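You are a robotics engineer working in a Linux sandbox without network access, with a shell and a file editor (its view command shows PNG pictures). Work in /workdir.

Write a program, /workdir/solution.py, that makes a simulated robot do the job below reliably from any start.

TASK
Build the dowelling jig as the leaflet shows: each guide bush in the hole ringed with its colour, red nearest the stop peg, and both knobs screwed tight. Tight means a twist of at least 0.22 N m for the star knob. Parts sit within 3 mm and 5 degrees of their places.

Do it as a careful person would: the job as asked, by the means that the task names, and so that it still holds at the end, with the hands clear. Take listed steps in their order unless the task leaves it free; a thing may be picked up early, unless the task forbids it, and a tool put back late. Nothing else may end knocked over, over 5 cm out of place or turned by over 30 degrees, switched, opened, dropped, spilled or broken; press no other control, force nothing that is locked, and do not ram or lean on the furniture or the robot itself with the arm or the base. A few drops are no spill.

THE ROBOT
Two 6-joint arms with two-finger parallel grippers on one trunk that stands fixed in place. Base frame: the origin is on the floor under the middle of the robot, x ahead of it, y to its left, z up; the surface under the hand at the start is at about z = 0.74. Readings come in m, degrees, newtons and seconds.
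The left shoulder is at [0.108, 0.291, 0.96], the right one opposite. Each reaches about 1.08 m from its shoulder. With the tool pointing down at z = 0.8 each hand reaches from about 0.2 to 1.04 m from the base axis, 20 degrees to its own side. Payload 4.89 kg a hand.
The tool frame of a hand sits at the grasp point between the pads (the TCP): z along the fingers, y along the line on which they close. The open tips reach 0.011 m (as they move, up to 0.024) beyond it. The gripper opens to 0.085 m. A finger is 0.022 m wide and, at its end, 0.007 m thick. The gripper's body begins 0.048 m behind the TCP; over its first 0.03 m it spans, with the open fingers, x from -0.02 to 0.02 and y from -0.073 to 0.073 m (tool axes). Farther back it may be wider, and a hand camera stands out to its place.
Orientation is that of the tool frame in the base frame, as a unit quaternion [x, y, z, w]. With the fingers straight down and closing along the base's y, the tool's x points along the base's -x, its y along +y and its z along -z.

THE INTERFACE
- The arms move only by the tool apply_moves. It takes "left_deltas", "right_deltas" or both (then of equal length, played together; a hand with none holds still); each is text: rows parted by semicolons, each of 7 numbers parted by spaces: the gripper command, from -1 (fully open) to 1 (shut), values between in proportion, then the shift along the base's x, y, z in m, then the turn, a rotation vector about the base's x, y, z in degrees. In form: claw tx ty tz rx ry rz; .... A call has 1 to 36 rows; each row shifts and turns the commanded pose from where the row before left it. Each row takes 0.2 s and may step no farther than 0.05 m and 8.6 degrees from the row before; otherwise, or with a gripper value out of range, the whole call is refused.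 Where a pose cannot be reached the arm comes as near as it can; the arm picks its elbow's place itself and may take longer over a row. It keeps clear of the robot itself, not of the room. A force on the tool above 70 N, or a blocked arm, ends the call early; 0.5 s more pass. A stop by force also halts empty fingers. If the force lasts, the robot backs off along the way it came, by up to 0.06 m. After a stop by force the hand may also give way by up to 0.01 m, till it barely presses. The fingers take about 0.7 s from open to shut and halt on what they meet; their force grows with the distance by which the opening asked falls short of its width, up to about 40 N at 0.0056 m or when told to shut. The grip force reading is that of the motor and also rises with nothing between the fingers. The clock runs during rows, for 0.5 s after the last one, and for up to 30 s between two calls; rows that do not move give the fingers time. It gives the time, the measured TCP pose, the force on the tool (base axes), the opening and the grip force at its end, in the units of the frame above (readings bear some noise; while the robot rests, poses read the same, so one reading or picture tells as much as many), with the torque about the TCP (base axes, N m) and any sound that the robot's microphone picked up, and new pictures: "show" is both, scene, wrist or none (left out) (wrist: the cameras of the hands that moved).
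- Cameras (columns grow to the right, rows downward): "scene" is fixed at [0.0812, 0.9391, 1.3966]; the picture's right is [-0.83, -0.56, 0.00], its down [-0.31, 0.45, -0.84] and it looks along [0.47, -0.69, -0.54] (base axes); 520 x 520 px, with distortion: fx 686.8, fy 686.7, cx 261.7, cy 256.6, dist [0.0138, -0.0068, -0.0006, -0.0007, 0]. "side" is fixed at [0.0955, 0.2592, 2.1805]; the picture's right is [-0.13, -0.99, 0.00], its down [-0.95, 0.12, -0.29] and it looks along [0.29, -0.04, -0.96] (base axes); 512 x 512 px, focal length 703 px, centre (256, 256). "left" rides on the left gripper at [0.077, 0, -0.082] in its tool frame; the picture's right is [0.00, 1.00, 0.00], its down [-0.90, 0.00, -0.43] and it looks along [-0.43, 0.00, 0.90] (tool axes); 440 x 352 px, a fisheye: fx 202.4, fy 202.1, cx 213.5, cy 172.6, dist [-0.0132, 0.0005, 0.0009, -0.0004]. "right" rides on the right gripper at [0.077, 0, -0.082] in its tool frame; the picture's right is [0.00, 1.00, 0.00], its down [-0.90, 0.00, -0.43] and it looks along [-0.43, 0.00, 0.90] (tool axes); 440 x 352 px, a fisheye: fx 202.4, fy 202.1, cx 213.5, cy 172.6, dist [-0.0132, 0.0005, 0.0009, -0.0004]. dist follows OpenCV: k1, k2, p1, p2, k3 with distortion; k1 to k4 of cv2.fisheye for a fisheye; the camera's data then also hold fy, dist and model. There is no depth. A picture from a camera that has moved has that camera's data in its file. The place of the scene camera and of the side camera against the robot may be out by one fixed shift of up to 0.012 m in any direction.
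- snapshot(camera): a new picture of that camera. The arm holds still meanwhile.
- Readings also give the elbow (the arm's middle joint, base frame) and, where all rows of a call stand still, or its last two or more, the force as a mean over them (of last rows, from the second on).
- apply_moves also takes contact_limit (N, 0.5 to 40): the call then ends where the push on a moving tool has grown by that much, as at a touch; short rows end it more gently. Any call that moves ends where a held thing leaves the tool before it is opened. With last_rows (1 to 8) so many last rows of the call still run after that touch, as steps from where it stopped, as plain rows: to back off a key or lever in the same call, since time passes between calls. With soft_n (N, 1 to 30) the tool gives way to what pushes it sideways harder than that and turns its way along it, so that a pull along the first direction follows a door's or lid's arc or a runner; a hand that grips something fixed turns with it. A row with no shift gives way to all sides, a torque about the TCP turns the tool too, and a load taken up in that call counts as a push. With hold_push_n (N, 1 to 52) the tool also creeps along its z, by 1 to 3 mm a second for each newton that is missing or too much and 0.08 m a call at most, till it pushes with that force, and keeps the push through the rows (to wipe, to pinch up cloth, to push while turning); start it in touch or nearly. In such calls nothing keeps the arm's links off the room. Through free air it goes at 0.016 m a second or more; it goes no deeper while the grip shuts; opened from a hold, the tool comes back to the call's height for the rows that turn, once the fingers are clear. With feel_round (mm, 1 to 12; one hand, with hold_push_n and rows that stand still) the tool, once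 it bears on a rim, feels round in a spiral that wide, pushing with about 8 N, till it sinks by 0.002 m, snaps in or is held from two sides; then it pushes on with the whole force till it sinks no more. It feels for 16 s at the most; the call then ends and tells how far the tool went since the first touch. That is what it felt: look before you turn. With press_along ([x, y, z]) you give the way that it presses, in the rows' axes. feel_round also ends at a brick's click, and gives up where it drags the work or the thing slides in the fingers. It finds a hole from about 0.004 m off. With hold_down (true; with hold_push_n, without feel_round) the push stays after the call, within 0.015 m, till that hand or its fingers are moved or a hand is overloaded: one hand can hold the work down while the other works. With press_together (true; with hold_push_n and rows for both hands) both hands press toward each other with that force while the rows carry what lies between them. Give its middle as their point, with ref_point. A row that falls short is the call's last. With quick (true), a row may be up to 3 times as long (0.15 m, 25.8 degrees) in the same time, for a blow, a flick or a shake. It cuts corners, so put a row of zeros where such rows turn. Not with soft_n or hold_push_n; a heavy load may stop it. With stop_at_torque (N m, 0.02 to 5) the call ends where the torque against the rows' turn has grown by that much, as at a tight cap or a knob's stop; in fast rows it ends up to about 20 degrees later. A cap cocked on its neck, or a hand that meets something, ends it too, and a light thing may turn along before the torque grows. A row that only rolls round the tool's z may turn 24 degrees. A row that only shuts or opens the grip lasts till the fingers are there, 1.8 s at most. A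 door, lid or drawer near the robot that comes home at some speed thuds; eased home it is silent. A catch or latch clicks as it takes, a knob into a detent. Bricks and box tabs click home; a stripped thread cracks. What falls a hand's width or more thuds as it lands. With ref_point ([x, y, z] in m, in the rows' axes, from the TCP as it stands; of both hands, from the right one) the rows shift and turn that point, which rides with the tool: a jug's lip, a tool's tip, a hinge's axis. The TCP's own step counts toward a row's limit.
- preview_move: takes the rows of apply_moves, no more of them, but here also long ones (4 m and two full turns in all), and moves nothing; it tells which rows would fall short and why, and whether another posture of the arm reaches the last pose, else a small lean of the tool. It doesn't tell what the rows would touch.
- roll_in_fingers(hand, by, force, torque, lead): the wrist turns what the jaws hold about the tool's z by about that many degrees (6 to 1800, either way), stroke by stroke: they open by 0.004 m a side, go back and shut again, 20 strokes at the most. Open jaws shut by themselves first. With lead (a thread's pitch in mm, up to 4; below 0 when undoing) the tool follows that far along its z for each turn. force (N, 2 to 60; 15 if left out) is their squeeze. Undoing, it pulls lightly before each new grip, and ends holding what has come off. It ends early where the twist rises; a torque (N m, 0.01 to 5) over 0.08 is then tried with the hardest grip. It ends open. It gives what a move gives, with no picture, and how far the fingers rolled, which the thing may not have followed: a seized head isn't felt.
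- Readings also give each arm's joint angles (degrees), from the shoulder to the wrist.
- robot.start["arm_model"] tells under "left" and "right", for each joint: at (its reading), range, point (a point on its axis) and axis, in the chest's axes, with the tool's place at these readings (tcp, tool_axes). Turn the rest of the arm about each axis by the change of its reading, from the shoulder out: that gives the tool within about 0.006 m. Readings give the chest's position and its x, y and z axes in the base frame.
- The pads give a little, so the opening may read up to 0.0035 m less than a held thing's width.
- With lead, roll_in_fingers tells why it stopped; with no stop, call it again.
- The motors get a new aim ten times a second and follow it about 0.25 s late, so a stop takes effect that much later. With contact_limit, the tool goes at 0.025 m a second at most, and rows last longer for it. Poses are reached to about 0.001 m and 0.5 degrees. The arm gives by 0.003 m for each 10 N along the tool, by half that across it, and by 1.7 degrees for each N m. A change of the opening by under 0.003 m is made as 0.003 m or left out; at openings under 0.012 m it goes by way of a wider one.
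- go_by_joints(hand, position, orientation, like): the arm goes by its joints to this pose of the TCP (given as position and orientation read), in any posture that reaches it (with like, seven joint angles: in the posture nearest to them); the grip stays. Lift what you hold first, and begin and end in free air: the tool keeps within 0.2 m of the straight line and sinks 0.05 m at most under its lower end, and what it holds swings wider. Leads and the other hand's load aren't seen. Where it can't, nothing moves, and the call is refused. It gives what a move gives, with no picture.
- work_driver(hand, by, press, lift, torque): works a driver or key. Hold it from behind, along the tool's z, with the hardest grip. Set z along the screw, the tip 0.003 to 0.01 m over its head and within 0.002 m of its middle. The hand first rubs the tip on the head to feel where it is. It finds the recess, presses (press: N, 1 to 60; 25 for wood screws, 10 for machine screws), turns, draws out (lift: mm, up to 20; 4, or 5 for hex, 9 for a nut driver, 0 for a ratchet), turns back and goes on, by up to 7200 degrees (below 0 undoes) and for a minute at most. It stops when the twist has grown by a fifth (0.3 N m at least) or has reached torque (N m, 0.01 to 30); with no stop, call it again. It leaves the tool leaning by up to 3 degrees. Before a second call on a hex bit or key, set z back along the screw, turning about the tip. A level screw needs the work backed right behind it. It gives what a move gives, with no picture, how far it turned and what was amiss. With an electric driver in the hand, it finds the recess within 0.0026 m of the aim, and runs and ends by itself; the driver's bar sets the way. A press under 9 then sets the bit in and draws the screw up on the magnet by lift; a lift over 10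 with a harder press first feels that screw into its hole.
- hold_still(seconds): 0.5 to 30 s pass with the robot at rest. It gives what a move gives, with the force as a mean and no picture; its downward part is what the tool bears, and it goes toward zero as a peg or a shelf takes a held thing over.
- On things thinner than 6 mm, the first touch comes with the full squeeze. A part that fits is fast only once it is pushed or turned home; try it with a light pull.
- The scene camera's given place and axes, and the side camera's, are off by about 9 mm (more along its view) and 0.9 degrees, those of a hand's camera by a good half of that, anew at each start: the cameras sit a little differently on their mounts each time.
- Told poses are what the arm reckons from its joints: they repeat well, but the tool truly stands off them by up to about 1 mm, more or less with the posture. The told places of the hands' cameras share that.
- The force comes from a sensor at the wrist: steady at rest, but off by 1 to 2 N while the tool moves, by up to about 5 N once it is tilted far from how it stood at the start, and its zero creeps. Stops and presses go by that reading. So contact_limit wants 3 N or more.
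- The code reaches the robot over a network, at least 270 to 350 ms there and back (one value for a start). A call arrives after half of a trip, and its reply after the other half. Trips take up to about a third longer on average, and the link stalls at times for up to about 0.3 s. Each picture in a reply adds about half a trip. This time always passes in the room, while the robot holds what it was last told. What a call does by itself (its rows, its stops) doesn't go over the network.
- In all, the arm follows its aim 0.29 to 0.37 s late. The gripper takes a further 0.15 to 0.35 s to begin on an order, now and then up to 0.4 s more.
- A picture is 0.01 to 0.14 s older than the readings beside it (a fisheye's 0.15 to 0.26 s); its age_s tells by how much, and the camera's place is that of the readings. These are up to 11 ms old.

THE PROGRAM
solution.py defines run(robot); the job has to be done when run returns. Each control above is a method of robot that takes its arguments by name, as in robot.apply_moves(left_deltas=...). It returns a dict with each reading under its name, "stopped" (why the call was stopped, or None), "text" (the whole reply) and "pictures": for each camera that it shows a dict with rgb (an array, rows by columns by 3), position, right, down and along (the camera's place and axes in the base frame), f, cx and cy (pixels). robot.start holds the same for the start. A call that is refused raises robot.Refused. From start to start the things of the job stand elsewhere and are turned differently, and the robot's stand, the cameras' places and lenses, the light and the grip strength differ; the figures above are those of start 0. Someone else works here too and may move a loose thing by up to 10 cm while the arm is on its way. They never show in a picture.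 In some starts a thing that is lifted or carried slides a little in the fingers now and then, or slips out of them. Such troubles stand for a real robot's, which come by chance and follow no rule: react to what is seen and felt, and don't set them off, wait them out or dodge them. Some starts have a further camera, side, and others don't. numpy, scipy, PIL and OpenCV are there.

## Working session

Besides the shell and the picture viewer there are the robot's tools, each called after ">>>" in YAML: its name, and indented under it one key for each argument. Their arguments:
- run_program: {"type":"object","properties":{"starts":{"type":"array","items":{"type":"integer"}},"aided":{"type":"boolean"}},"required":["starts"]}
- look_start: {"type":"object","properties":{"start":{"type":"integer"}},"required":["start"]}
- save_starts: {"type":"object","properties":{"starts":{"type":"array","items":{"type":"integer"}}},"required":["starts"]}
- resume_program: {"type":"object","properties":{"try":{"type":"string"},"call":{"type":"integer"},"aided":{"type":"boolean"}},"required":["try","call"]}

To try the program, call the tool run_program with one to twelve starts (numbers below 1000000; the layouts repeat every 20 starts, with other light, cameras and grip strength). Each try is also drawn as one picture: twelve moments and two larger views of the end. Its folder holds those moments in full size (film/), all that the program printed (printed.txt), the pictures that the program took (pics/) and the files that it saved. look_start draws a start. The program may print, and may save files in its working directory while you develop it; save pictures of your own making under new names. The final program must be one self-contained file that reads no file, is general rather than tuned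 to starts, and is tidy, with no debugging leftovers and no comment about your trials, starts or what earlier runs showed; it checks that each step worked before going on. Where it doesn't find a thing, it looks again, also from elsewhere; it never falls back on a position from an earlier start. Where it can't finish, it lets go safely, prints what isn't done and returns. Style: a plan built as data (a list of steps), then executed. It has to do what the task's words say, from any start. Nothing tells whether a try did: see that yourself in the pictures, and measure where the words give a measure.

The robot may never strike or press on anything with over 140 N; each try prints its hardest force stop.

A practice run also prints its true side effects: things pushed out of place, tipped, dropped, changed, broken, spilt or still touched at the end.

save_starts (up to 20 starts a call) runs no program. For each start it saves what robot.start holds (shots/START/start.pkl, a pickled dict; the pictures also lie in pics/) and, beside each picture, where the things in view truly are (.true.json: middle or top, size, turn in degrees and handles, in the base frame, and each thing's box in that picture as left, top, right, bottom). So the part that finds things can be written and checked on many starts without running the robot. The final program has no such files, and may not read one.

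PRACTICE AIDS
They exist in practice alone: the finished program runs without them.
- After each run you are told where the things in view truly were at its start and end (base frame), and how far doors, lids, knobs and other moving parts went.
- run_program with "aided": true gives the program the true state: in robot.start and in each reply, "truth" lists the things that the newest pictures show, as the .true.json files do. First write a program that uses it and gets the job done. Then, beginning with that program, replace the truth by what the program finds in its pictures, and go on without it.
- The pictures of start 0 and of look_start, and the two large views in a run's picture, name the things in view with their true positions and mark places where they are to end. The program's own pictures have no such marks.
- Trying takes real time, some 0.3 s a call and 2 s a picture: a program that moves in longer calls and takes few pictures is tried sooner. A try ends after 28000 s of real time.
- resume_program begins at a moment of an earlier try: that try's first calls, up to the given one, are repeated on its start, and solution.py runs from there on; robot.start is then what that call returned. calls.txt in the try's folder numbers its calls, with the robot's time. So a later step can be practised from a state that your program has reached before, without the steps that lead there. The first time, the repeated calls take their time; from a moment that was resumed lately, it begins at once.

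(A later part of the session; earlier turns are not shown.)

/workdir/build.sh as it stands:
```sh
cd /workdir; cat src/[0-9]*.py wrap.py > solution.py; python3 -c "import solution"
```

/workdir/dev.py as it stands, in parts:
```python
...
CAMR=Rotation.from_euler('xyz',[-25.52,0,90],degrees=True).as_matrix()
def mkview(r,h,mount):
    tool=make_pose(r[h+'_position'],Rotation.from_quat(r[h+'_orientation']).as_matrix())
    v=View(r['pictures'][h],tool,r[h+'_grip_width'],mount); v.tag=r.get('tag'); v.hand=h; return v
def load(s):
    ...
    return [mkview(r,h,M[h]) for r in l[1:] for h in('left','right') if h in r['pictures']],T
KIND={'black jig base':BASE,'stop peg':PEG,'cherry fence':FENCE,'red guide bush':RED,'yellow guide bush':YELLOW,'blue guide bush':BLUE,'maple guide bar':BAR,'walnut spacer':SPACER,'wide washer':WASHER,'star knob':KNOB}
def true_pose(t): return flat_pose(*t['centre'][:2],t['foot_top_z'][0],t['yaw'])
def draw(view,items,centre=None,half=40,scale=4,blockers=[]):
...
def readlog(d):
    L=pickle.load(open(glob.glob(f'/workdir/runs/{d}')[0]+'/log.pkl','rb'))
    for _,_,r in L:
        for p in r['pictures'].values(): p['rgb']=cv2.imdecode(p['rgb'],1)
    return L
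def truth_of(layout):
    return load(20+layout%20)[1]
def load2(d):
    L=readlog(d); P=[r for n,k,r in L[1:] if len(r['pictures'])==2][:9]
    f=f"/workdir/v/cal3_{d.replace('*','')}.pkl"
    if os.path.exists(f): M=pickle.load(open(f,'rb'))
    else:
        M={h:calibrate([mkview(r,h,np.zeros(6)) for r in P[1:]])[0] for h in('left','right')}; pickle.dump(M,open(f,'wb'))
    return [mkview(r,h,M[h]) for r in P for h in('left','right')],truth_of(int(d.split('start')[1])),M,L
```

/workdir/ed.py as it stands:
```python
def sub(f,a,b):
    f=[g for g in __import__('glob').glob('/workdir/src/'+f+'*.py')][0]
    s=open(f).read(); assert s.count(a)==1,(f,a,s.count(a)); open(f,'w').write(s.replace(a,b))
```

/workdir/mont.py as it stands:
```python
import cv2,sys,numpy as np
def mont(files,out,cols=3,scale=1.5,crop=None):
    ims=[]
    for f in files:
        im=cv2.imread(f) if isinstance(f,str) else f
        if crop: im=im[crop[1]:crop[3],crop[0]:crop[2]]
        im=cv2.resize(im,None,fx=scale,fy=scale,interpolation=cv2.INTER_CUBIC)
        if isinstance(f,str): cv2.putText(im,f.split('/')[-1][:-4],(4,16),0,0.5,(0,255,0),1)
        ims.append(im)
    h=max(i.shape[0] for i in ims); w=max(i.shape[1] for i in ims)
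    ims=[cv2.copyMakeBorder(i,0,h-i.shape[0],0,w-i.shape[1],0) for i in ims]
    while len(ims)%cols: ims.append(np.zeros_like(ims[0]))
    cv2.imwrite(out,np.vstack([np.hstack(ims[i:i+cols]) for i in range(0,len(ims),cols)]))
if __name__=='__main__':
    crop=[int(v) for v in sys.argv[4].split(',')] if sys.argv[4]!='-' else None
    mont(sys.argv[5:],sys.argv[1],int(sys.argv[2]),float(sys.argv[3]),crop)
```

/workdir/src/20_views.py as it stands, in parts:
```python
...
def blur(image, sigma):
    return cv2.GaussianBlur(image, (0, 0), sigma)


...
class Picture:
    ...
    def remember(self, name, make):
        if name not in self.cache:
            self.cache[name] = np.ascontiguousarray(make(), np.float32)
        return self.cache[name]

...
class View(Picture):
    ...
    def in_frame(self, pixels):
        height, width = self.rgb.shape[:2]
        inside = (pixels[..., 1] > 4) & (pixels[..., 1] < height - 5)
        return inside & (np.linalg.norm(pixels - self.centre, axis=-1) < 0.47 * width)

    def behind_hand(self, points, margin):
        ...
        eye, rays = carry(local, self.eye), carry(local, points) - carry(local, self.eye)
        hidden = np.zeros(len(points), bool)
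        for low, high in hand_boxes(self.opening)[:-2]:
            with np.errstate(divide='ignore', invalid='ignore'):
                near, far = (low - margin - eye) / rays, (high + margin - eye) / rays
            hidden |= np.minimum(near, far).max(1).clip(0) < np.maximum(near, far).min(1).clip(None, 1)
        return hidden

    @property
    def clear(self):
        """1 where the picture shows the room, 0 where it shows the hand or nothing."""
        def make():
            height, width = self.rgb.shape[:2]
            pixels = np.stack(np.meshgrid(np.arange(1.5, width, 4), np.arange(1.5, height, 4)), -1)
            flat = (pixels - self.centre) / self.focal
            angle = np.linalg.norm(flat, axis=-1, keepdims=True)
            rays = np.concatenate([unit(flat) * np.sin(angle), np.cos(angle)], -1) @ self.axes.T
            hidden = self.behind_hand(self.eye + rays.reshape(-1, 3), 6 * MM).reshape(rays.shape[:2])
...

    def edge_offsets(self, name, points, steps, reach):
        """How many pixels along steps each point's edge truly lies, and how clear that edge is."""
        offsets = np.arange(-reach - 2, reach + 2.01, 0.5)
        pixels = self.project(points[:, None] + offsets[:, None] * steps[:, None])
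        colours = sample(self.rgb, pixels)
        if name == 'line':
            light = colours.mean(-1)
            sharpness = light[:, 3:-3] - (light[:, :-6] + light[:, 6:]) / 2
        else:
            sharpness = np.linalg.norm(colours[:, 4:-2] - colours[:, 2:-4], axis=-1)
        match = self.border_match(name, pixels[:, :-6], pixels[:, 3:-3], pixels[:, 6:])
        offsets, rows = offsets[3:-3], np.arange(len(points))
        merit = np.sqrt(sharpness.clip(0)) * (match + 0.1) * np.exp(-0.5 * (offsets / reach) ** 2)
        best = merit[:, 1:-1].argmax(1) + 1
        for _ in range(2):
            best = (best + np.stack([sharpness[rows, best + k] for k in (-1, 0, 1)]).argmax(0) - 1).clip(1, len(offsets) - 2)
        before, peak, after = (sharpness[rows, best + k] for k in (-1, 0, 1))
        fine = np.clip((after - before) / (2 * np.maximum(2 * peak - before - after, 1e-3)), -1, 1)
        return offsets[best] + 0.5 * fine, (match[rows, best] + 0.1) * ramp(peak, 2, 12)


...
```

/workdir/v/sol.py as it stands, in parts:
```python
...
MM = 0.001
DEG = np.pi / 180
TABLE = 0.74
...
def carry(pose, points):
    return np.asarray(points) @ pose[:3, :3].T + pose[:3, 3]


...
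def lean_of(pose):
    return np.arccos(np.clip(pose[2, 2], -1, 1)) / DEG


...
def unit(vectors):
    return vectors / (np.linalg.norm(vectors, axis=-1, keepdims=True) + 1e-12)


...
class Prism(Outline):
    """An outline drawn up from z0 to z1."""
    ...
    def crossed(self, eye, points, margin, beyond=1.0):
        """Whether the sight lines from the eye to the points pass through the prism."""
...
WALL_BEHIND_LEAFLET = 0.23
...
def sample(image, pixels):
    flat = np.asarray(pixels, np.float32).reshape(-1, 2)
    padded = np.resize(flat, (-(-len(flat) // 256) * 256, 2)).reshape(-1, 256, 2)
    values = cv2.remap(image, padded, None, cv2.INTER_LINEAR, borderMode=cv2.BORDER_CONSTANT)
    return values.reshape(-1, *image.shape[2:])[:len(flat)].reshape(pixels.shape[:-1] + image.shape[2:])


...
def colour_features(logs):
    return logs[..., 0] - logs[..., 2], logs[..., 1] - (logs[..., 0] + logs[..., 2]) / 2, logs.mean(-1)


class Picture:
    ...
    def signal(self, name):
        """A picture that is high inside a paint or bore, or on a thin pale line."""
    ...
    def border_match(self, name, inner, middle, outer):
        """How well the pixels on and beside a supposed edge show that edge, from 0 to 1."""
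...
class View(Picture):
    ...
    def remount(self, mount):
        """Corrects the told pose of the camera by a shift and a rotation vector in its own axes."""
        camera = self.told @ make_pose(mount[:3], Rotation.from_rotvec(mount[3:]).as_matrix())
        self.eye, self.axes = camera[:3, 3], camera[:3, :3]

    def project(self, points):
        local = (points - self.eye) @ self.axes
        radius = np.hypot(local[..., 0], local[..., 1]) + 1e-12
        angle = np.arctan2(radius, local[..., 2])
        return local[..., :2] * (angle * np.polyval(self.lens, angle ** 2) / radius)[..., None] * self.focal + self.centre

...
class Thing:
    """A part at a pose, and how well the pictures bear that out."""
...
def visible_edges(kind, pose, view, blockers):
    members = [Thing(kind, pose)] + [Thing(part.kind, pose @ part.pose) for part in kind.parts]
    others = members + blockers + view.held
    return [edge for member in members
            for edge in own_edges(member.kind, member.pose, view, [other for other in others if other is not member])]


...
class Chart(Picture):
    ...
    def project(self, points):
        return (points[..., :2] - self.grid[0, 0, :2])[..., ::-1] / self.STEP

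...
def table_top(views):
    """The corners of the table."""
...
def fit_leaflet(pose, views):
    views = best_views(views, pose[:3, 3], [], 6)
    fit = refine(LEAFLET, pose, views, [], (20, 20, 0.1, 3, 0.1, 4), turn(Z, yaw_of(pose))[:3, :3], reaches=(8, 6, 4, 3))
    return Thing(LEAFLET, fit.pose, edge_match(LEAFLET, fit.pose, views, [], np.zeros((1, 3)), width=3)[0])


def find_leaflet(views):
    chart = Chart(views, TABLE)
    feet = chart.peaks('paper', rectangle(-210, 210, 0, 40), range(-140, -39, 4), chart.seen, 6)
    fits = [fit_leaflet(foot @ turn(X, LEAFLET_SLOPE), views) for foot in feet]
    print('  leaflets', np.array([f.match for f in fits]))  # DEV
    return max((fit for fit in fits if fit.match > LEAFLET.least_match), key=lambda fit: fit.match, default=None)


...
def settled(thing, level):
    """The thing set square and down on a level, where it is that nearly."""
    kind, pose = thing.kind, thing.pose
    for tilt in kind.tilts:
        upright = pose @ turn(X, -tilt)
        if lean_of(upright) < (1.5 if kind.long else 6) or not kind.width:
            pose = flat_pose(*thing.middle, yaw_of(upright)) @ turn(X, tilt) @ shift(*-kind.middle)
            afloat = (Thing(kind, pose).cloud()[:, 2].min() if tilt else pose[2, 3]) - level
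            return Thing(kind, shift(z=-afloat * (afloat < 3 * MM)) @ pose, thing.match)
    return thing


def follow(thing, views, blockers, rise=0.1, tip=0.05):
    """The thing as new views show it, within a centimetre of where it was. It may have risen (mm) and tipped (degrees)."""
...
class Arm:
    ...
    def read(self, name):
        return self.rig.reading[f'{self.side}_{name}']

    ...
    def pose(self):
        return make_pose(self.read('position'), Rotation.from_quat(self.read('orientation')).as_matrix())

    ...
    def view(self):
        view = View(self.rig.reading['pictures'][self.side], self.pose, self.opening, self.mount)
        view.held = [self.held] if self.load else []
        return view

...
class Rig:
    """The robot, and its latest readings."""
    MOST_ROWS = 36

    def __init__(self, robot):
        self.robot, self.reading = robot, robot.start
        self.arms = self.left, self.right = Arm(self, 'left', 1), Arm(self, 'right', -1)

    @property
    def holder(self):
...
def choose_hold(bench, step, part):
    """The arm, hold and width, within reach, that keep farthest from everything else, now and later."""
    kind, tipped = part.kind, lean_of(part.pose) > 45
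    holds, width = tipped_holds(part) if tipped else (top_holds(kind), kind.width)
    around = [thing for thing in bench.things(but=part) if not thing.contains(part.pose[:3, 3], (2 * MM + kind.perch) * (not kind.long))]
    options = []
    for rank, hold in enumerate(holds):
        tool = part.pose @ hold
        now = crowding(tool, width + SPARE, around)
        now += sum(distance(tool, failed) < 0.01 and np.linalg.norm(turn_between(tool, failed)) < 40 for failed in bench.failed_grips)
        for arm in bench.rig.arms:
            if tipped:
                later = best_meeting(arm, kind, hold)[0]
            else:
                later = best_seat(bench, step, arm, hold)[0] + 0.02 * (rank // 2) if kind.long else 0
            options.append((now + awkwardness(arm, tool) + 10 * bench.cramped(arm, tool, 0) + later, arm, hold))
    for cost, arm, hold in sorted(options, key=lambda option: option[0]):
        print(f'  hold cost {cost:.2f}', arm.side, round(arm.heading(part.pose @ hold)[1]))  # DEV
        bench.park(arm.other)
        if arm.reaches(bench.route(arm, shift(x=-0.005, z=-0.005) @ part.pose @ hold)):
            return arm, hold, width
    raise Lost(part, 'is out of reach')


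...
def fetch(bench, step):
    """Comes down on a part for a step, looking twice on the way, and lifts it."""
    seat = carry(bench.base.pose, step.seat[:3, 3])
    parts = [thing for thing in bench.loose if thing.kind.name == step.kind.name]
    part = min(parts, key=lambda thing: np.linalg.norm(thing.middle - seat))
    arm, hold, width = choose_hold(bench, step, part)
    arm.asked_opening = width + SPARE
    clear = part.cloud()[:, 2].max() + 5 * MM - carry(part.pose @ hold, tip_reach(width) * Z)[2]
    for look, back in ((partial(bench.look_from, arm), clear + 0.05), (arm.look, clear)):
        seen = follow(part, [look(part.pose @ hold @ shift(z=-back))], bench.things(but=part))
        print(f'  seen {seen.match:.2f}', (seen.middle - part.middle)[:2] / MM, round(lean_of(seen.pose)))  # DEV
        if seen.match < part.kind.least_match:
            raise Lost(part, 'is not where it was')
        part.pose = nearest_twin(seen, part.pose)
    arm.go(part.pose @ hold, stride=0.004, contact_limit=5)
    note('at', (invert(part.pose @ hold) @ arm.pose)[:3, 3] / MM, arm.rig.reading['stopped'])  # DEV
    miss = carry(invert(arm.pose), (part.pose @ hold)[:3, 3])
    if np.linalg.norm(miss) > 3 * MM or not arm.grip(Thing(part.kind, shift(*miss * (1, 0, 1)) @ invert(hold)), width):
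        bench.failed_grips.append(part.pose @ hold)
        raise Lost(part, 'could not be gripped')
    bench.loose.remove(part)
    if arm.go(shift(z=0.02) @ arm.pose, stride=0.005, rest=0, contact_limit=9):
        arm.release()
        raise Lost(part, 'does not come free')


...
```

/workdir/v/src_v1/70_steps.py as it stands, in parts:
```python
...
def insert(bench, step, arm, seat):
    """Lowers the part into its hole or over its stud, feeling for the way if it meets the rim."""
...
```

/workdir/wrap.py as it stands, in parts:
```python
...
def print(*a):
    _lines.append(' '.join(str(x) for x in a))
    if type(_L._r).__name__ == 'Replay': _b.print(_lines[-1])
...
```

```bash
cd /workdir && sed 's/array//g' runs/013_start106/out.txt | cut -c1-200 | awk '/^STOP PEG/{skip=1} /^SECOND SPACER/{skip=0} !skip' | head -40; echo; grep -A12 -B3 "^Trouble" runs/013_start101/out.txt | sed 's/array//g' | cut -c1-160 | head -40; grep -A34 "^STOP PEG" runs/013_start103/out.txt | cut -c1-60 | tr '\n' ';' | sed 's/  hold cost//g'
```

```text
  leaflets [0.6  0.23 0.28 0.6  0.36 0.25]
misfits (np.float32(0.25114906), np.float32(0.20933467))
leaflet 0.7772459855207539 [0.81 0.02 0.74] [ 0.35  0.59  0.36 -0.57  1.02 -0.57  1.02  0.6 ]
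base [(0.58, ([602.89, -81.91, 751.5 ]), 0)]
guide bar [(0.75, ([646.03, 429.39, 749.07]), 2)]
fence [(0.93, ([441.13,  75.92, 770.11]), 4)]
red bush [(0.82, ([363.59, 132.1 , 760.  ]), 0)]
yellow bush [(0.96, ([737.22, 358.79, 760.  ]), 0)]
blue bush [(0.86, ([505.23, 296.08, 760.  ]), 0)]
washer [(0.69, ([ 470.17, -286.15,  763.5 ]), 0), (0.62, ([ 470.08, -222.05,  763.5 ]), 0)]
spacer [(0.8, ([ 488.94, -139.47,  756.75]), 0), (0.72, ([ 366.77, -245.01,  756.75]), 0)]
star knob [(0.65, ([ 694.23, -379.32,  754.75]), 0), (0.62, ([712.01, 105.38, 754.75]), 0)]
stop peg [(0.92, ([637.65, 191.66, 765.  ]), 0)]
SECOND SPACER 57 195.2
  hold cost 0.00 right 5
  seen 0.70 [-0.19 -0.02] 0
  seen 0.31 [-0.09  0.11] 0
Trouble: the spacer is not where it was.
spacer [(0.75, ([ 366.62, -245.23,  756.75]), 0)]
  hold cost 0.00 right 5
  seen 0.68 [-0.33  0.29] 0
  seen 0.34 [ 0.51 -0.83] 0
Trouble: the spacer is not where it was.
spacer [(0.79, ([ 366.67, -245.44,  756.75]), 0)]
  hold cost 0.00 right 5
  seen 0.68 [-0.06  0.33] 0
  seen 0.28 [-0.13  0.04] 0
Trouble: the spacer is not where it was.
spacer [(0.76, ([ 366.8 , -245.5 ,  756.75]), 0)]
  hold cost 0.00 right 4
  seen 0.65 [-0.06  0.58] 0
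  seen 0.34 [ 0.49 -0.78] 0
Trouble: the spacer is not where it was.
spacer [(0.73, ([ 366.77, -245.33,  756.75]), 0)]
  hold cost 0.00 right 4
  seen 0.70 [-0.17  0.39] 0
  seen 0.34 [-0.21  0.22] 0
Trouble: the spacer is not where it was.
spacer [(0.74, ([ 366.34, -245.77,  756.75]), 0)]
  hold cost 0.00 right 5

  hold cost 0.00 right 2
  seen 0.53 [-0.29  0.2 ] 0
  seen 0.04 [ 11.78 -10.14] 0
Trouble: the spacer is not where it was.
spacer [(0.6, ([ 464.3 , -371.01,  756.75]), 0)]
  hold cost 0.00 right 28
  seen 0.54 [-0.43  0.79] 0
  seen 0.39 [-0.56 -0.01] 0
Trouble: the spacer is not where it was.
spacer [(0.63, ([ 466.13, -368.39,  756.25]), 9)]
  hold cost 0.00 right 27
  seen 0.60 [-0.78  0.12] 9
  seen 0.49 [ 0.3 -0.3] 9
  at [-0.54  0.12 -0.11] None
  grip 0.0292 36.7
  load 0.55 [-0.04 -0.15 -0.24] [-0.02 -0.01  0.  ] 0.0292
  jig 0.53 [0.68 0.73] -0.06
  load 0.62 [ 0.03 -0.   -0.02] [ 0.   -0.01 -0.01] 0.0292
  jig 0.53 [-0.17 -0.14] -0.05
  lowered [-0.21  0.03 68.72] [ 0.13  0.18 -0.11] [0.2, 0.3, 0.6] 0.0 0.0292 ['stopped in rowthe tool changed by as much as was a']
  lowered [-0.21  0.03 68.62] [ 0.13  0.18 -0.11] [0.6, 0.3, 0.6] 0.0 0.0288 ['stopped in rowthe tool changed by as much as was a']
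STOP PEG 10 33.8; 0.00 left -9; 0.00 left 6; 0.00 left -24; 0.00 left -39; 0.01 left 21; 0.01 left -54; 0.02 left 36; 0.02 left -69; 0.03 left 66; 0.03 left 126; 0.03 left 51; 0.03 left 81; 0.03 left 141; 0.03 left 111; 0.03 left -84; 0.03 left -99; 0.04 left 96; 0.04 left 156; 0.04 left -114; 0.04 left -159; 0.05 left -144; 0.05 left -129; 0.14 right 47;  seen 0.99 [-1.04  1.05] 0;  seen 0.90 [0.27 0.15] 0;  at [0.86 0.86 0.16] None;  grip 0.0197 37.1;  load 0.84 [0.02 0.17 0.65] [-0.02  0.01  0.  ] 0.0197;  jig 0.74 [-0.23  0.27] 0.12;  load 0.82 [-0.    0.14 -0.56] [-0.02 -0.04 -0.  ] 0.0197;  jig 0.79 [-0.17  0.11] -0.01;  lowered [ 0.01  0.41 -0.01] [-0.   -0.07 -0.12] [-0.9, 0.0;  lowered [-0.03  0.54 -0.01] [-0.   -0.07 -0.12] [-1.8, -0.;  pushed [-0.06  0.68 -0.01] [-0.   -0.07 -0.12] [-2.5, -1.8;
```

```bash
cd /workdir && cat > t18.py <<'E'
from dev import *
# close looks at a kind before the grip: python3 t18.py RUN 'walnut spacer' ...
ims=[]
for d in sys.argv[2:]:
    _,_,M,L=load2(d); name=sys.argv[1]; kind=KIND[name]; n=0
    for i,(nm,kw,r) in enumerate(L):
        if len(r['pictures'])!=1: continue
        h=list(r['pictures'])[0]; v=mkview(r,h,M[h])
        for t in r.get('truth',[]):
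            if t['name']==name and np.linalg.norm(np.array(t['centre'])-v.tool[:3,3])<0.06 and t['centre'][2]<0.77 and n<2:
                f=follow(Thing(kind,true_pose(t)),[v],[]); n+=1
                per=[(o.signal,round(float(v.border_match(o.signal,v.project(p-1.5*s),v.project(p),v.project(p+1.5*s)).mean()),2),len(p)) for o,p,s in visible_edges(kind,f.pose,v,[])]
                print(d,i,round(f.match,2),per)
                a=draw(v,[],f.middle,50,2.5); b=draw(v,[(kind,f.pose)],f.middle,50,2.5)
                rgb=v.rgb; v.rgb=np.repeat(v.signal(kind.paint)[...,None]*255,3,2); c=draw(v,[],f.middle,50,2.5); v.rgb=rgb
                ims.append(np.vstack([a,b,c]))
                px=v.project(carry(f.pose,np.array([[0.008,0,0.033],[0,0.008,0.033],[0,-0.008,0.033],[-0.008,0,0.033]])))
                print('    ',np.array(colour_features(sample(v.logs,px))).T.round(2).tolist())
cv2.imwrite('v/m.png',np.hstack(ims))
E
python3 t18.py 'walnut spacer' 013_start106 013_start101 | sed 's/0000000[0-9]*//g; s/9999999[0-9]*//g' | cut -c1-200
```

```text
013_start106 45 0.67 [('brown', 0.57, 54), ('bore', 0.86, 28)]
     [[0.5400000214576721, 0.0, -0.7400000095367432], [0.5400000214576721, 0.00, -0.6899999976158142], [0.6000000238418579, 0.02, -0.6100000143051147], [0.550000011920929, 0.01, -0.5600000023841858]]
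013_start106 59 0.32 [('brown', 0.06, 54), ('bore', 0.81, 28)]
     [[0.3199999928474426, -0.01, -0.9599999785423279], [0.3400000035762787, -0.02, -0.5600000023841858], [0.36000001430511475, -0.00, -0.7400000095367432], [0.3100000023841858, -0.02, -0.790000021457
013_start101 47 0.62 [('brown', 0.52, 54), ('bore', 0.8, 28)]
     [[0.5699999928474426, 0.00, -0.47999998927116394], [0.5799999833106995, 0.00, -0.550000011920929], [0.5799999833106995, 0.02, -0.4699999988079071], [0.5299999713897705, 0.02, -0.7599999904632568]
013_start101 66 0.39 [('brown', 0.22, 54), ('bore', 0.74, 28)]
     [[0.46000000834465027, 0.01, -0.949999988079071], [0.5299999713897705, 0.00, -0.6000000238418579], [0.5400000214576721, 0.02, -0.8399999737739563], [0.49000000953674316, -0.0, -1.2200000286102295
```

View /workdir/v/m.png

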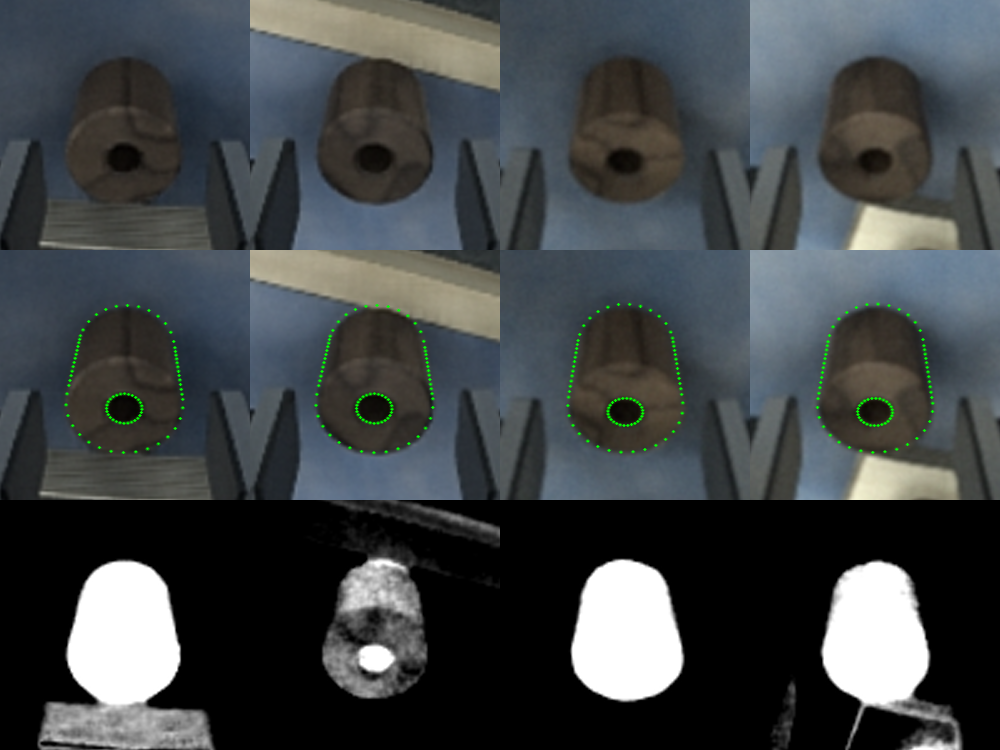

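```bash
cd /workdir && python3 - <<'E'
from ed import sub
sub('20','''    """A picture of a hand's fisheye camera, with the camera's and the tool's poses."""

    def __init__(self, picture, tool, opening, mount):''','''    """A picture of a hand's fisheye camera, with the camera's and the tool's poses, and the table's corners if known."""

    def __init__(self, picture, tool, opening, mount, table):''')
sub('20','''        self.tool, self.opening, self.held = tool, opening, []
''','''        self.tool, self.opening, self.table, self.held = tool, opening, table, []
''')
sub('20','''            seen = logs[self.clear > 0][::7]
            warm''','''            seen = logs[self.clear > 0][::7]
            if self.table is not None:
                top = cv2.resize(self.table[[0, 1, 3, 2]].reshape(2, 2, 2), (400, 400))
                pixels = self.project(np.dstack([top, np.full((400, 400), TABLE)]))
            warm''')
E
git status 2>/dev/null | head -1; python3 - <<'E'
import sys; sys.path.insert(0,'/workdir')
from ed import sub
s=open('/workdir/src/20_views.py').read()
a=s.index("    @property\n    def clear(self):"); b=s.index("    def edge_offsets")
s=s[:a]+'''    def pixels_where(self, test):
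        """The pixels whose sight lines pass a test."""
        height, width = self.rgb.shape[:2]
        pixels = np.stack(np.meshgrid(np.arange(1.5, width, 4), np.arange(1.5, height, 4)), -1)
        flat = (pixels - self.centre) / self.focal
        angle = np.linalg.norm(flat, axis=-1, keepdims=True)
        rays = np.concatenate([unit(flat) * np.sin(angle), np.cos(angle)], -1) @ self.axes.T
        passed = self.in_frame(pixels) & test(rays.reshape(-1, 3)).reshape(rays.shape[:2])
        return cv2.resize(passed.astype(np.float32), (width, height)) > 0.99

    @property
    def clear(self):
        """1 where the picture shows the room, 0 where it shows the hand or nothing."""
        return self.remember('clear', lambda: self.pixels_where(lambda rays: ~self.behind_hand(self.eye + rays, 6 * MM)))

    @property
    def logs(self):
        """Log colours against the table's, which is the bluest large area in view."""
        def make():
            logs, area = np.log(blur(self.rgb, 0.6) + 4), self.clear > 0
            if self.table is not None:
                top = Prism(self.table, (TABLE / MM) - 1, TABLE / MM)
                over_table = area & self.pixels_where(lambda rays: top.crossed(self.eye, self.eye + rays, 0))
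                area = over_table if over_table.mean() > 0.03 else area
            seen = logs[area][::7]
            warm = colour_features(seen)[0]
            table = seen[(warm > np.percentile(warm, 4)) & (warm < np.percentile(warm, 12) + 0.22)]
            return logs - np.median(table, axis=0)
        return self.remember('logs', make)

'''+s[b:]
open('/workdir/src/20_views.py','w').write(s)
E
grep -n "table" src/[4-8]*.py | cut -c1-170; cat t4.py t4.sh
```

```text
src/40_finding.py:3:# ---------------------------------------------------------------- finding things on the table
src/40_finding.py:61:def table_top(views):
src/40_finding.py:62:    """The corners of the table."""
src/40_finding.py:64:    bare = cv2.morphologyEx((chart.signal('table') * chart.seen > 0.6).astype(np.uint8), cv2.MORPH_OPEN, disc(4))
src/40_finding.py:139:def free_area(chart, table, known):
src/40_finding.py:140:    """The cells of the table that are not behind the leaflet or taken up by a part."""
src/40_finding.py:141:    area = chart.area(table, 0.02)
src/40_finding.py:157:def find_racks(views, table, known):
src/40_finding.py:158:    """The pale blocks on the table that are none of the known things."""
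src/40_finding.py:160:    pale = (np.maximum(chart.signal('pale'), chart.signal('paper')) > 0.5) & free_area(chart, table, known)
src/40_finding.py:172:        if np.ptp(spans[0]) > 45 and cv2.pointPolygonTest(table, (x, y), True) > 0.035:
src/40_finding.py:177:def search(kind, views, table, known, count, support=None):
src/40_finding.py:178:    """The likeliest places of a kind of part, on the table or on a support, clear of the things known; the best first."""
src/40_finding.py:182:    allowed = free_area(chart, table, [other for other in known if not support or other.cloud()[:, 2].max() > level + MM])
src/60_bench.py:23:    """What stands on the table and where, and the ways over it."""
src/60_bench.py:27:        self.leaflet = self.table = self.base = None
src/60_bench.py:94:        fits = [fit for sought, deck in places for fit in search(sought, views, self.table, self.things(), count, deck)]
src/60_bench.py:136:        """Looks the table over until its pattern tells how the hand cameras sit, and gives the pairs of views."""
src/60_bench.py:147:        """Finds the leaflet, the table, the base, the racks and these parts."""
src/60_bench.py:153:        self.leaflet, self.table = fit_leaflet(self.leaflet.pose, views), table_top(views)
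src/60_bench.py:154:        print('leaflet', self.leaflet.match, self.leaflet.pose[:3, 3], self.table.ravel())  # DEV
src/60_bench.py:155:        self.table[:, 0] = self.table[:, 0].clip(None, self.leaflet.pose[0, 3] + WALL_BEHIND_LEAFLET - 0.11)
src/60_bench.py:159:                blocks = find_racks(views, self.table, self.things())
src/60_bench.py:164:        """Looks for a thing that is not where it was: nearby, then all over the table."""
src/60_bench.py:199:        fits = [follow(jig, views, known)] + search(jig.kind, views, self.table, known, 1)
src/70_steps.py:273:    """Sets what the hand holds down on the nearest free piece of the table."""
from dev import *
INV={v:k for k,v in KIND.items()}
for s in sys.argv[1:]:
    V,T,_,_=load2(s)
    t0=time.time()
    tab=table_top(V); lf=find_leaflet(V)
    t=[t for t in T if 'leaflet' in t['name']][0]
    c=carry(flat_pose(*lf.pose[:3,3],yaw_of(lf.pose)),[0,0.096,0])
    out=f"{s} leaf {lf.match:.2f} d{(c[:2]-t['centre'][:2])/MM} sl{lean_of(lf.pose):.0f}"
    known=[lf]
    for k,n in((BASE,1),(BAR,1),(FENCE,1),(RED,1),(YELLOW,1),(BLUE,1),(WASHER,2),(SPACER,2),(KNOB,2),(PEG,1)):
        F=search(k,V,tab,known,n); known+=F[:n]
        if k is BLUE:
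            R=find_racks(V,tab,known); known+=R; out+=' racks'+str([tuple(int(x) for x in np.ptp(r.kind.solids[0].corners,axis=0)/MM) for r in R])
        out+=' '+k.name[:4]
        for f in F[:n]:
            c=carry(f.pose,[0,0,max(s.z for s in k.solids)/2])
            t=min([t for t in T if t['name']==INV[k]],key=lambda t:np.linalg.norm(c-t['centre']))
            e=np.linalg.norm(c-t['centre'])/MM; dl=abs(lean_of(f.pose)-t['tilt']); dy=abs(wrap(yaw_of(f.pose)-t['yaw'],k.period)) if k.period else 0
            out+=f" {f.match:.2f}"+(f"!!(e{e:.0f} l{lean_of(f.pose):.0f}/{t['tilt']} y{dy:.0f} {c})" if e>3 or dl>6 or dy>4 else '')
        out+=f"/{F[n].match:.2f}" if len(F)>n else '/-'
        if k is not FENCE and len(F)>n and F[n].match>0.42: out+=str(F[n].middle[:2])
    print(out,f'{time.time()-t0:.0f}s',flush=True)
(OMP_NUM_THREADS=1 python3 t4.py 009_start4{0,2,3,6} > v/o1.txt 2>&1 & sleep 2; OMP_NUM_THREADS=1 python3 t4.py 009_start{48,54,57,58} > v/o2.txt 2>&1; wait); cat v/o1.txt v/o2.txt
```

```bash
cd /workdir && python3 - <<'E'
from ed import sub
sub('20','top = Prism(self.table, (TABLE / MM) - 1, TABLE / MM)','top = Prism(self.table, TABLE / MM - 1, TABLE / MM)')
sub('20','''    def __init__(self, picture, tool, opening, mount, table):
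        super().__init__()
''','''    def __init__(self, picture, tool, opening, mount, table):
''')
sub('20','''        self.tool, self.opening, self.table, self.held = tool, opening, table, []
        self.remount(mount)
''','''        self.tool, self.opening, self.held = tool, opening, []
        self.remount(mount)
        self.refer_to(table)

    def refer_to(self, table):
        self.table, self.cache = table, {}
''')
sub('50','self.opening, self.mount)','self.opening, self.mount, self.rig.table)')
sub('50','''    """The robot, and its latest readings."""''','''    """The robot, its latest readings, and the corners of the table before it."""''')
sub('50','self.robot, self.reading = robot, robot.start','self.robot, self.reading, self.table = robot, robot.start, None')
sub('60','self.leaflet = self.table = self.base = None','self.leaflet = self.base = None')
sub('60','''        self.leaflet, self.table = fit_leaflet(self.leaflet.pose, views), table_top(views)
        print('leaflet', self.leaflet.match, self.leaflet.pose[:3, 3], self.table.ravel())  # DEV
        self.table[:, 0] = self.table[:, 0].clip(None, self.leaflet.pose[0, 3] + WALL_BEHIND_LEAFLET - 0.11)
''','''        self.leaflet = fit_leaflet(self.leaflet.pose, views)
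        self.rig.table = np.minimum(table_top(views), (self.leaflet.pose[0, 3] + WALL_BEHIND_LEAFLET - 0.11, np.inf)).astype(np.float32)
        print('leaflet', self.leaflet.match, self.leaflet.pose[:3, 3], self.rig.table.ravel())  # DEV
        for view in views:
            view.refer_to(self.rig.table)
''')
s=open('src/60_bench.py').read().replace('self.table','self.rig.table'); open('src/60_bench.py','w').write(s)
sub('40','if lean_of(upright) < (1.5 if kind.long else 6) or not kind.width:','if lean_of(upright) < (1.5 if kind.long else 13) or not kind.width:')
sub('70','''        if seen.match < part.kind.least_match:
''','''        if seen.match < part.kind.least_match * (0.6 if np.linalg.norm(seen.middle - part.middle) < 2 * MM else 1):
''')
s=open('dev.py').read()
s=s.replace("def mkview(r,h,mount):","TAB=[None]\ndef mkview(r,h,mount):").replace("r[h+'_grip_width'],mount)","r[h+'_grip_width'],mount,TAB[0])")
s=s.replace("    L=readlog(d); P=","    TAB[0]=None; L=readlog(d); P=")
s=s.replace("    return [mkview(r,h,M[h]) for r in P for h in('left','right')],truth_of(int(d.split('start')[1])),M,L","""    V=[mkview(r,h,M[h]) for r in P for h in('left','right')]
    TAB[0]=table_top(V)
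    for v in V: v.refer_to(TAB[0])
    return V,L[0][2].get('truth') and all_truth(L[:10]) or truth_of(int(d.split('start')[1])),M,L
def all_truth(L):
    T=[]
    for _,_,r in L:
        for t in r.get('truth',[]):
            if not any(o['name']==t['name'] and np.linalg.norm(np.array(o['centre'])-t['centre'])<0.01 for o in T): T.append(t)
    return T""")
open('dev.py','w').write(s)
s=open('t4.py').read().replace("tab=table_top(V); lf=find_leaflet(V)","lf=fit_leaflet(find_leaflet(V[:2]).pose,V); tab=np.minimum(TAB[0],(lf.pose[0,3]+0.12,9)).astype(np.float32); sol.print=lambda *a:0")
s=s.replace("INV=","sol.print=lambda *a:0\nINV=")
open('t4.py','w').write(s)
E
bash build.sh; python3 t18.py 'walnut spacer' 013_start106 013_start101 | grep start
(OMP_NUM_THREADS=1 python3 t4.py 012_start8{0,1,3} 012_start91 013_start10{1,3} > v/o1.txt 2>&1 & sleep 2; OMP_NUM_THREADS=1 python3 t4.py 013_start1{04,05,06,07,10,13} > v/o2.txt 2>&1; wait); cat v/o1.txt v/o2.txt
```

```text
013_start106 45 0.67 [('brown', 0.58, 54), ('bore', 0.86, 28)]
013_start106 59 0.74 [('brown', 0.7, 54), ('bore', 0.8, 28)]
013_start101 47 0.62 [('brown', 0.52, 54), ('bore', 0.8, 28)]
013_start101 66 0.39 [('brown', 0.21, 54), ('bore', 0.73, 28)]
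012_start80 leaf 0.82 d[ 0.69 -0.96] sl62 base 0.58/0.17 guid 0.63/0.22 fenc 0.76/0.37 red  0.74/- yell 0.98/0.29 racks[(186, 34), (112, 40), (212, 46)] blue 0.89/- wash 0.56 0.49/0.40 spac 0.76 0.62/0.36 star 0.68 0.63/0.19 stop 0.96/0.61[0.92 0.7 ] 29s
012_start81 leaf 0.76 d[1.35 0.08] sl65 base 0.54/0.06 guid 0.78/0.20 fenc 0.88/0.39 red  0.86/- yell 0.97/0.34 racks[(172, 34), (112, 40), (210, 46)] blue 0.93/- wash 0.68 0.63/0.36 spac 0.69 0.59/0.37 star 0.72 0.65/0.14 stop 0.94/0.51[0.4  0.54] 32s
012_start83 leaf 0.80 d[ 1.35 -0.33] sl63 base 0.56/0.21 guid 0.83/0.21 fenc 0.88/0.49 red  0.86/- yell 0.92/0.37 racks[(116, 42), (214, 46)] blue 0.83/- wash 0.64 0.61/0.34 spac 0.71 0.54/0.25 star 0.59 0.58/0.13 stop 0.89/0.64[0.59 0.55] 31s
012_start91 leaf 0.87 d[ 1.91 -1.27] sl64 base 0.53/0.16 guid 0.52/0.20 fenc 0.90/0.34 red  0.75/- yell 0.90!!(e2 l0/9 y0 [0.64 0.36 0.75])/0.14 racks[(182, 32), (114, 42), (214, 46)] blue 0.92/- wash 0.60 0.55/0.36 spac 0.64 0.58/0.24 star 0.59 0.54/0.12 stop 0.80/0.59[0.44 0.67] 32s
013_start101 leaf 0.81 d[ 1.38 -0.31] sl63 base 0.54/0.17 guid 0.79/0.20 fenc 0.87/0.35 red  0.87/- yell 0.96/0.34 racks[(174, 34), (112, 40), (214, 42)] blue 0.94/- wash 0.66 0.60/0.37 spac 0.64 0.57/0.36 star 0.67 0.63/0.13 stop 0.92/0.61[ 0.39 -0.6 ] 33s
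013_start103 leaf 0.92 d[ 0.54 -0.47] sl62 base 0.60/0.17 guid 0.75/0.22 fenc 0.87/0.47 red  0.78/- yell 0.95/0.36 racks[(118, 44), (214, 44)] blue 0.85/- wash 0.64 0.62/0.39 spac 0.79 0.65/0.21 star 0.63 0.61/0.12 stop 0.89/0.45[0.6  0.16] 33s
013_start104 leaf 0.80 d[ 0.94 -0.51] sl62 base 0.62/0.07 guid 0.68!!(e1 l7/0 y0 [0.52 0.37 0.75])/0.20 fenc 0.94/0.35 red  0.78/- yell 0.86/0.33 racks[(186, 36), (112, 42), (214, 44)] blue 0.80/- wash 0.63 0.62/0.35 spac 0.76 0.74/0.19 star 0.72 0.67/0.16 stop 0.91/0.49[ 0.35 -0.62] 31s
013_start105 leaf 0.76 d[ 1.8  -0.41] sl63 base 0.58/0.22 guid 0.62/0.19 fenc 0.91/0.30 red  0.84/- yell 0.99/0.36 racks[(112, 40), (216, 48)] blue 0.89/- wash 0.74 0.72/0.29 spac 0.79 0.74/0.13 star 0.70 0.68/0.20 stop 0.87/0.61[0.94 0.5 ] 31s
013_start106 leaf 0.78 d[0.94 0.05] sl62 base 0.58/0.20 guid 0.69/0.20 fenc 0.93/0.39 red  0.82/- yell 0.96/0.33 racks[(136, 34), (112, 40), (210, 47)] blue 0.86/- wash 0.69 0.62/0.33 spac 0.81 0.72/0.28 star 0.65 0.61!!(e0 l0/0 y5 [0.71 0.11 0.75])/0.15 stop 0.92/0.63[ 0.52 -0.58] 30s
013_start107 leaf 0.75 d[ 1.11 -0.01] sl62 base 0.51/0.07 guid 0.82/0.19 fenc 0.84/0.48 red  0.87/- yell 0.96/0.28 racks[(184, 32), (112, 40), (212, 48)] blue 0.88/- wash 0.39 0.34!!(e462 l0/0 y0 [0.51 0.29 0.76])/0.32 spac 0.61 0.55/0.33 star 0.70 0.65/0.16 stop 0.90/0.56[0.52 0.66] 31s
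013_start110 leaf 0.90 d[ 0.91 -0.2 ] sl62 base 0.59/0.20 guid 0.75/0.23 fenc 0.89/0.26 red  0.84/- yell 0.96/0.36 racks[(96, 33), (114, 41), (214, 42)] blue 0.85/- wash 0.70 0.62/0.30 spac 0.78 0.72/0.35 star 0.74 0.71/0.14 stop 0.91/0.65[0.43 0.05] 32s
013_start113 leaf 0.78 d[ 0.75 -0.7 ] sl63 base 0.46/0.19 guid 0.73/0.21 fenc 0.85/0.38 red  0.74/- yell 0.95/0.34 racks[(134, 36), (114, 42), (214, 42)] blue 0.78/- wash 0.65 0.61/0.31 spac 0.64 0.61/0.20 star 0.67 0.66/0.14 stop 0.87/0.57[0.44 0.04] 32s
```

```bash
cd /workdir && python3 - <<'E'
from ed import sub
sub('40','''        if lean_of(upright) < (1.5 if kind.long else 13) or not kind.width:
''','''        propped = kind.long and abs(pose[2, 0]) > 1.5 * DEG
        if lean_of(upright) < 13 and not propped or not kind.width:
''')
E
grep -A1 "^washer" runs/013_start107/out.txt | sed 's/array//g'; for r in runs/013*; do echo $r $(grep -E "^(  seen|  placed|  load)" $r/out.txt | awk '{k=$1; if(!(k in m)||$2<m[k])m[k]=$2} END{for(k in m)printf "%s %s ",k,m[k]}') felt $(grep -c felt $r/out.txt) again $(grep -c again $r/out.txt) off $(grep placed $r/out.txt | awk '{print $NF}' | sort -n | tail -1) jig $(grep "  jig" $r/out.txt | awk '{print $2}' | sort -n | head -2); done; grep -h -B1 -A1 felt runs/013*/out.txt | cut -c1-130 | head -30
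```

```text
washer [(0.39, ([ 470.49, -236.17,  763.5 ]), 0), (0.34, ([514.67, 287.1 , 763.5 ]), 0), (0.32, ([439.04, 144.51, 763.5 ]), 0), (0.32, ([438.64, 144.54, 763.5 ]), 0)]
  again [(0.51, ([ 470.25, -236.43,  763.5 ]), 0), (0.46, ([ 470.22, -172.59,  763.5 ]), 0), (0.3, ([705.78, 259.36, 763.5 ]), 0)]
runs/013_start101 seen 0.04 placed 0.50 load 0.48 felt 1 again 2 off 2.2 jig 0.44 0.46
runs/013_start103 seen 0.56 placed 0.47 load 0.43 felt 2 again 2 off 1.7 jig 0.55 0.55
runs/013_start104 seen 0.51 placed 0.48 load 0.51 felt 0 again 0 off 1.4 jig 0.38 0.42
runs/013_start105 seen 0.51 placed 0.47 load 0.38 felt 0 again 0 off 2.8 jig 0.41 0.46
runs/013_start106 seen 0.28 placed 0.62 load 0.50 felt 0 again 0 off 1.2 jig 0.43 0.50
runs/013_start107 seen 0.42 placed 0.50 load 0.44 felt 0 again 1 off 1.6 jig 0.40 0.43
runs/013_start110 seen 0.61 placed 0.47 load 0.50 felt 1 again 0 off 2.4 jig 0.54 0.55
runs/013_start113 seen 0.60 placed 0.44 load 0.40 felt 0 again 0 off 1.3 jig 0.41 0.51
  lowered [-0.21  0.03 68.62] [ 0.13  0.18 -0.11] [0.6, 0.3, 0.6] 0.0 0.0288 ['stopped in rowthe tool changed by as much as was a'
  felt [ 1.01  1.56 -1.49] [ 0.48 -0.73 -0.11] [0.5, 0.5, -0.3] 0.02 0.0288 ['the right tool-0.001, 0.0009, -0.0699]', 'stopped in
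  jig 0.59 [-0.32  0.17] -0.04
--
  lowered [ 0.24 -0.19 17.47] [ 0.17 -0.24  0.17] [0.4, 0.3, -0.2] -0.02 0.0257 ['stopped in rowthe tool changed by as much as was
  felt [-0.35 -0.73  7.97] [0.09 0.07 0.07] [0.2, 0.2, 1.0] 0.0 0.0252 ['the right tool-0.0005, -0.0013, -0.0093]', 'stopped in ro
  jig 0.65 [0.32 0.06] 0.02
--
  lowered [-0.56  0.69 14.32] [ 0.09 -0.1   0.28] [-0.1, -0.4, 0.4] 0.0 0.0355 ['stopped in rowthe tool changed by as much as was 
  felt [-0.36  1.02  8.71] [-0.16  0.32  0.12] [0.2, 0.6, 1.2] -0.01 0.0355 ['the right tool-0.0003, -0.0006, -0.0054]', 'stopped 
  lowered [-0.28  1.06  8.71] [-0.08  0.18  0.12] [0.6, 1.0, 0.3] -0.01 0.0355 ['stopped in rowthe tool changed by as much as was 
--
  lowered [ 0.4   0.09 15.01] [ 0.19 -0.14  0.13] [-0.2, 0.2, -0.5] -0.02 0.0259 ['stopped in rowthe tool changed by as much as wa
  felt [1.11 1.2  4.61] [-0.03 -0.54  1.21] [0.0, 7.1, 7.7] 0.04 0.0259 ['the right tool-0.0009, 0.0013, 0.0]']
  jig 0.70 [-5.32  0.15] 2.65
```

```bash
cd /workdir && bash build.sh && cat > stat.sh <<'E'
for r in runs/$1*; do echo ${r#runs/} $(grep -E "^(  seen|  placed|  load)" $r/out.txt | awk '{k=$1; if(!(k in m)||$2<m[k])m[k]=$2} END{for(k in m)printf "%s %s ",k,m[k]}') felt $(grep -c felt $r/out.txt) again $(grep -c again $r/out.txt) off $(grep placed $r/out.txt | awk '{print $NF}' | sort -n | tail -1) jig $(grep "  jig" $r/out.txt | awk '{print $2}' | sort -n | head -2) findjig $(grep -c find_jig $r/out.txt); done
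E
```

```text
(no output)
```

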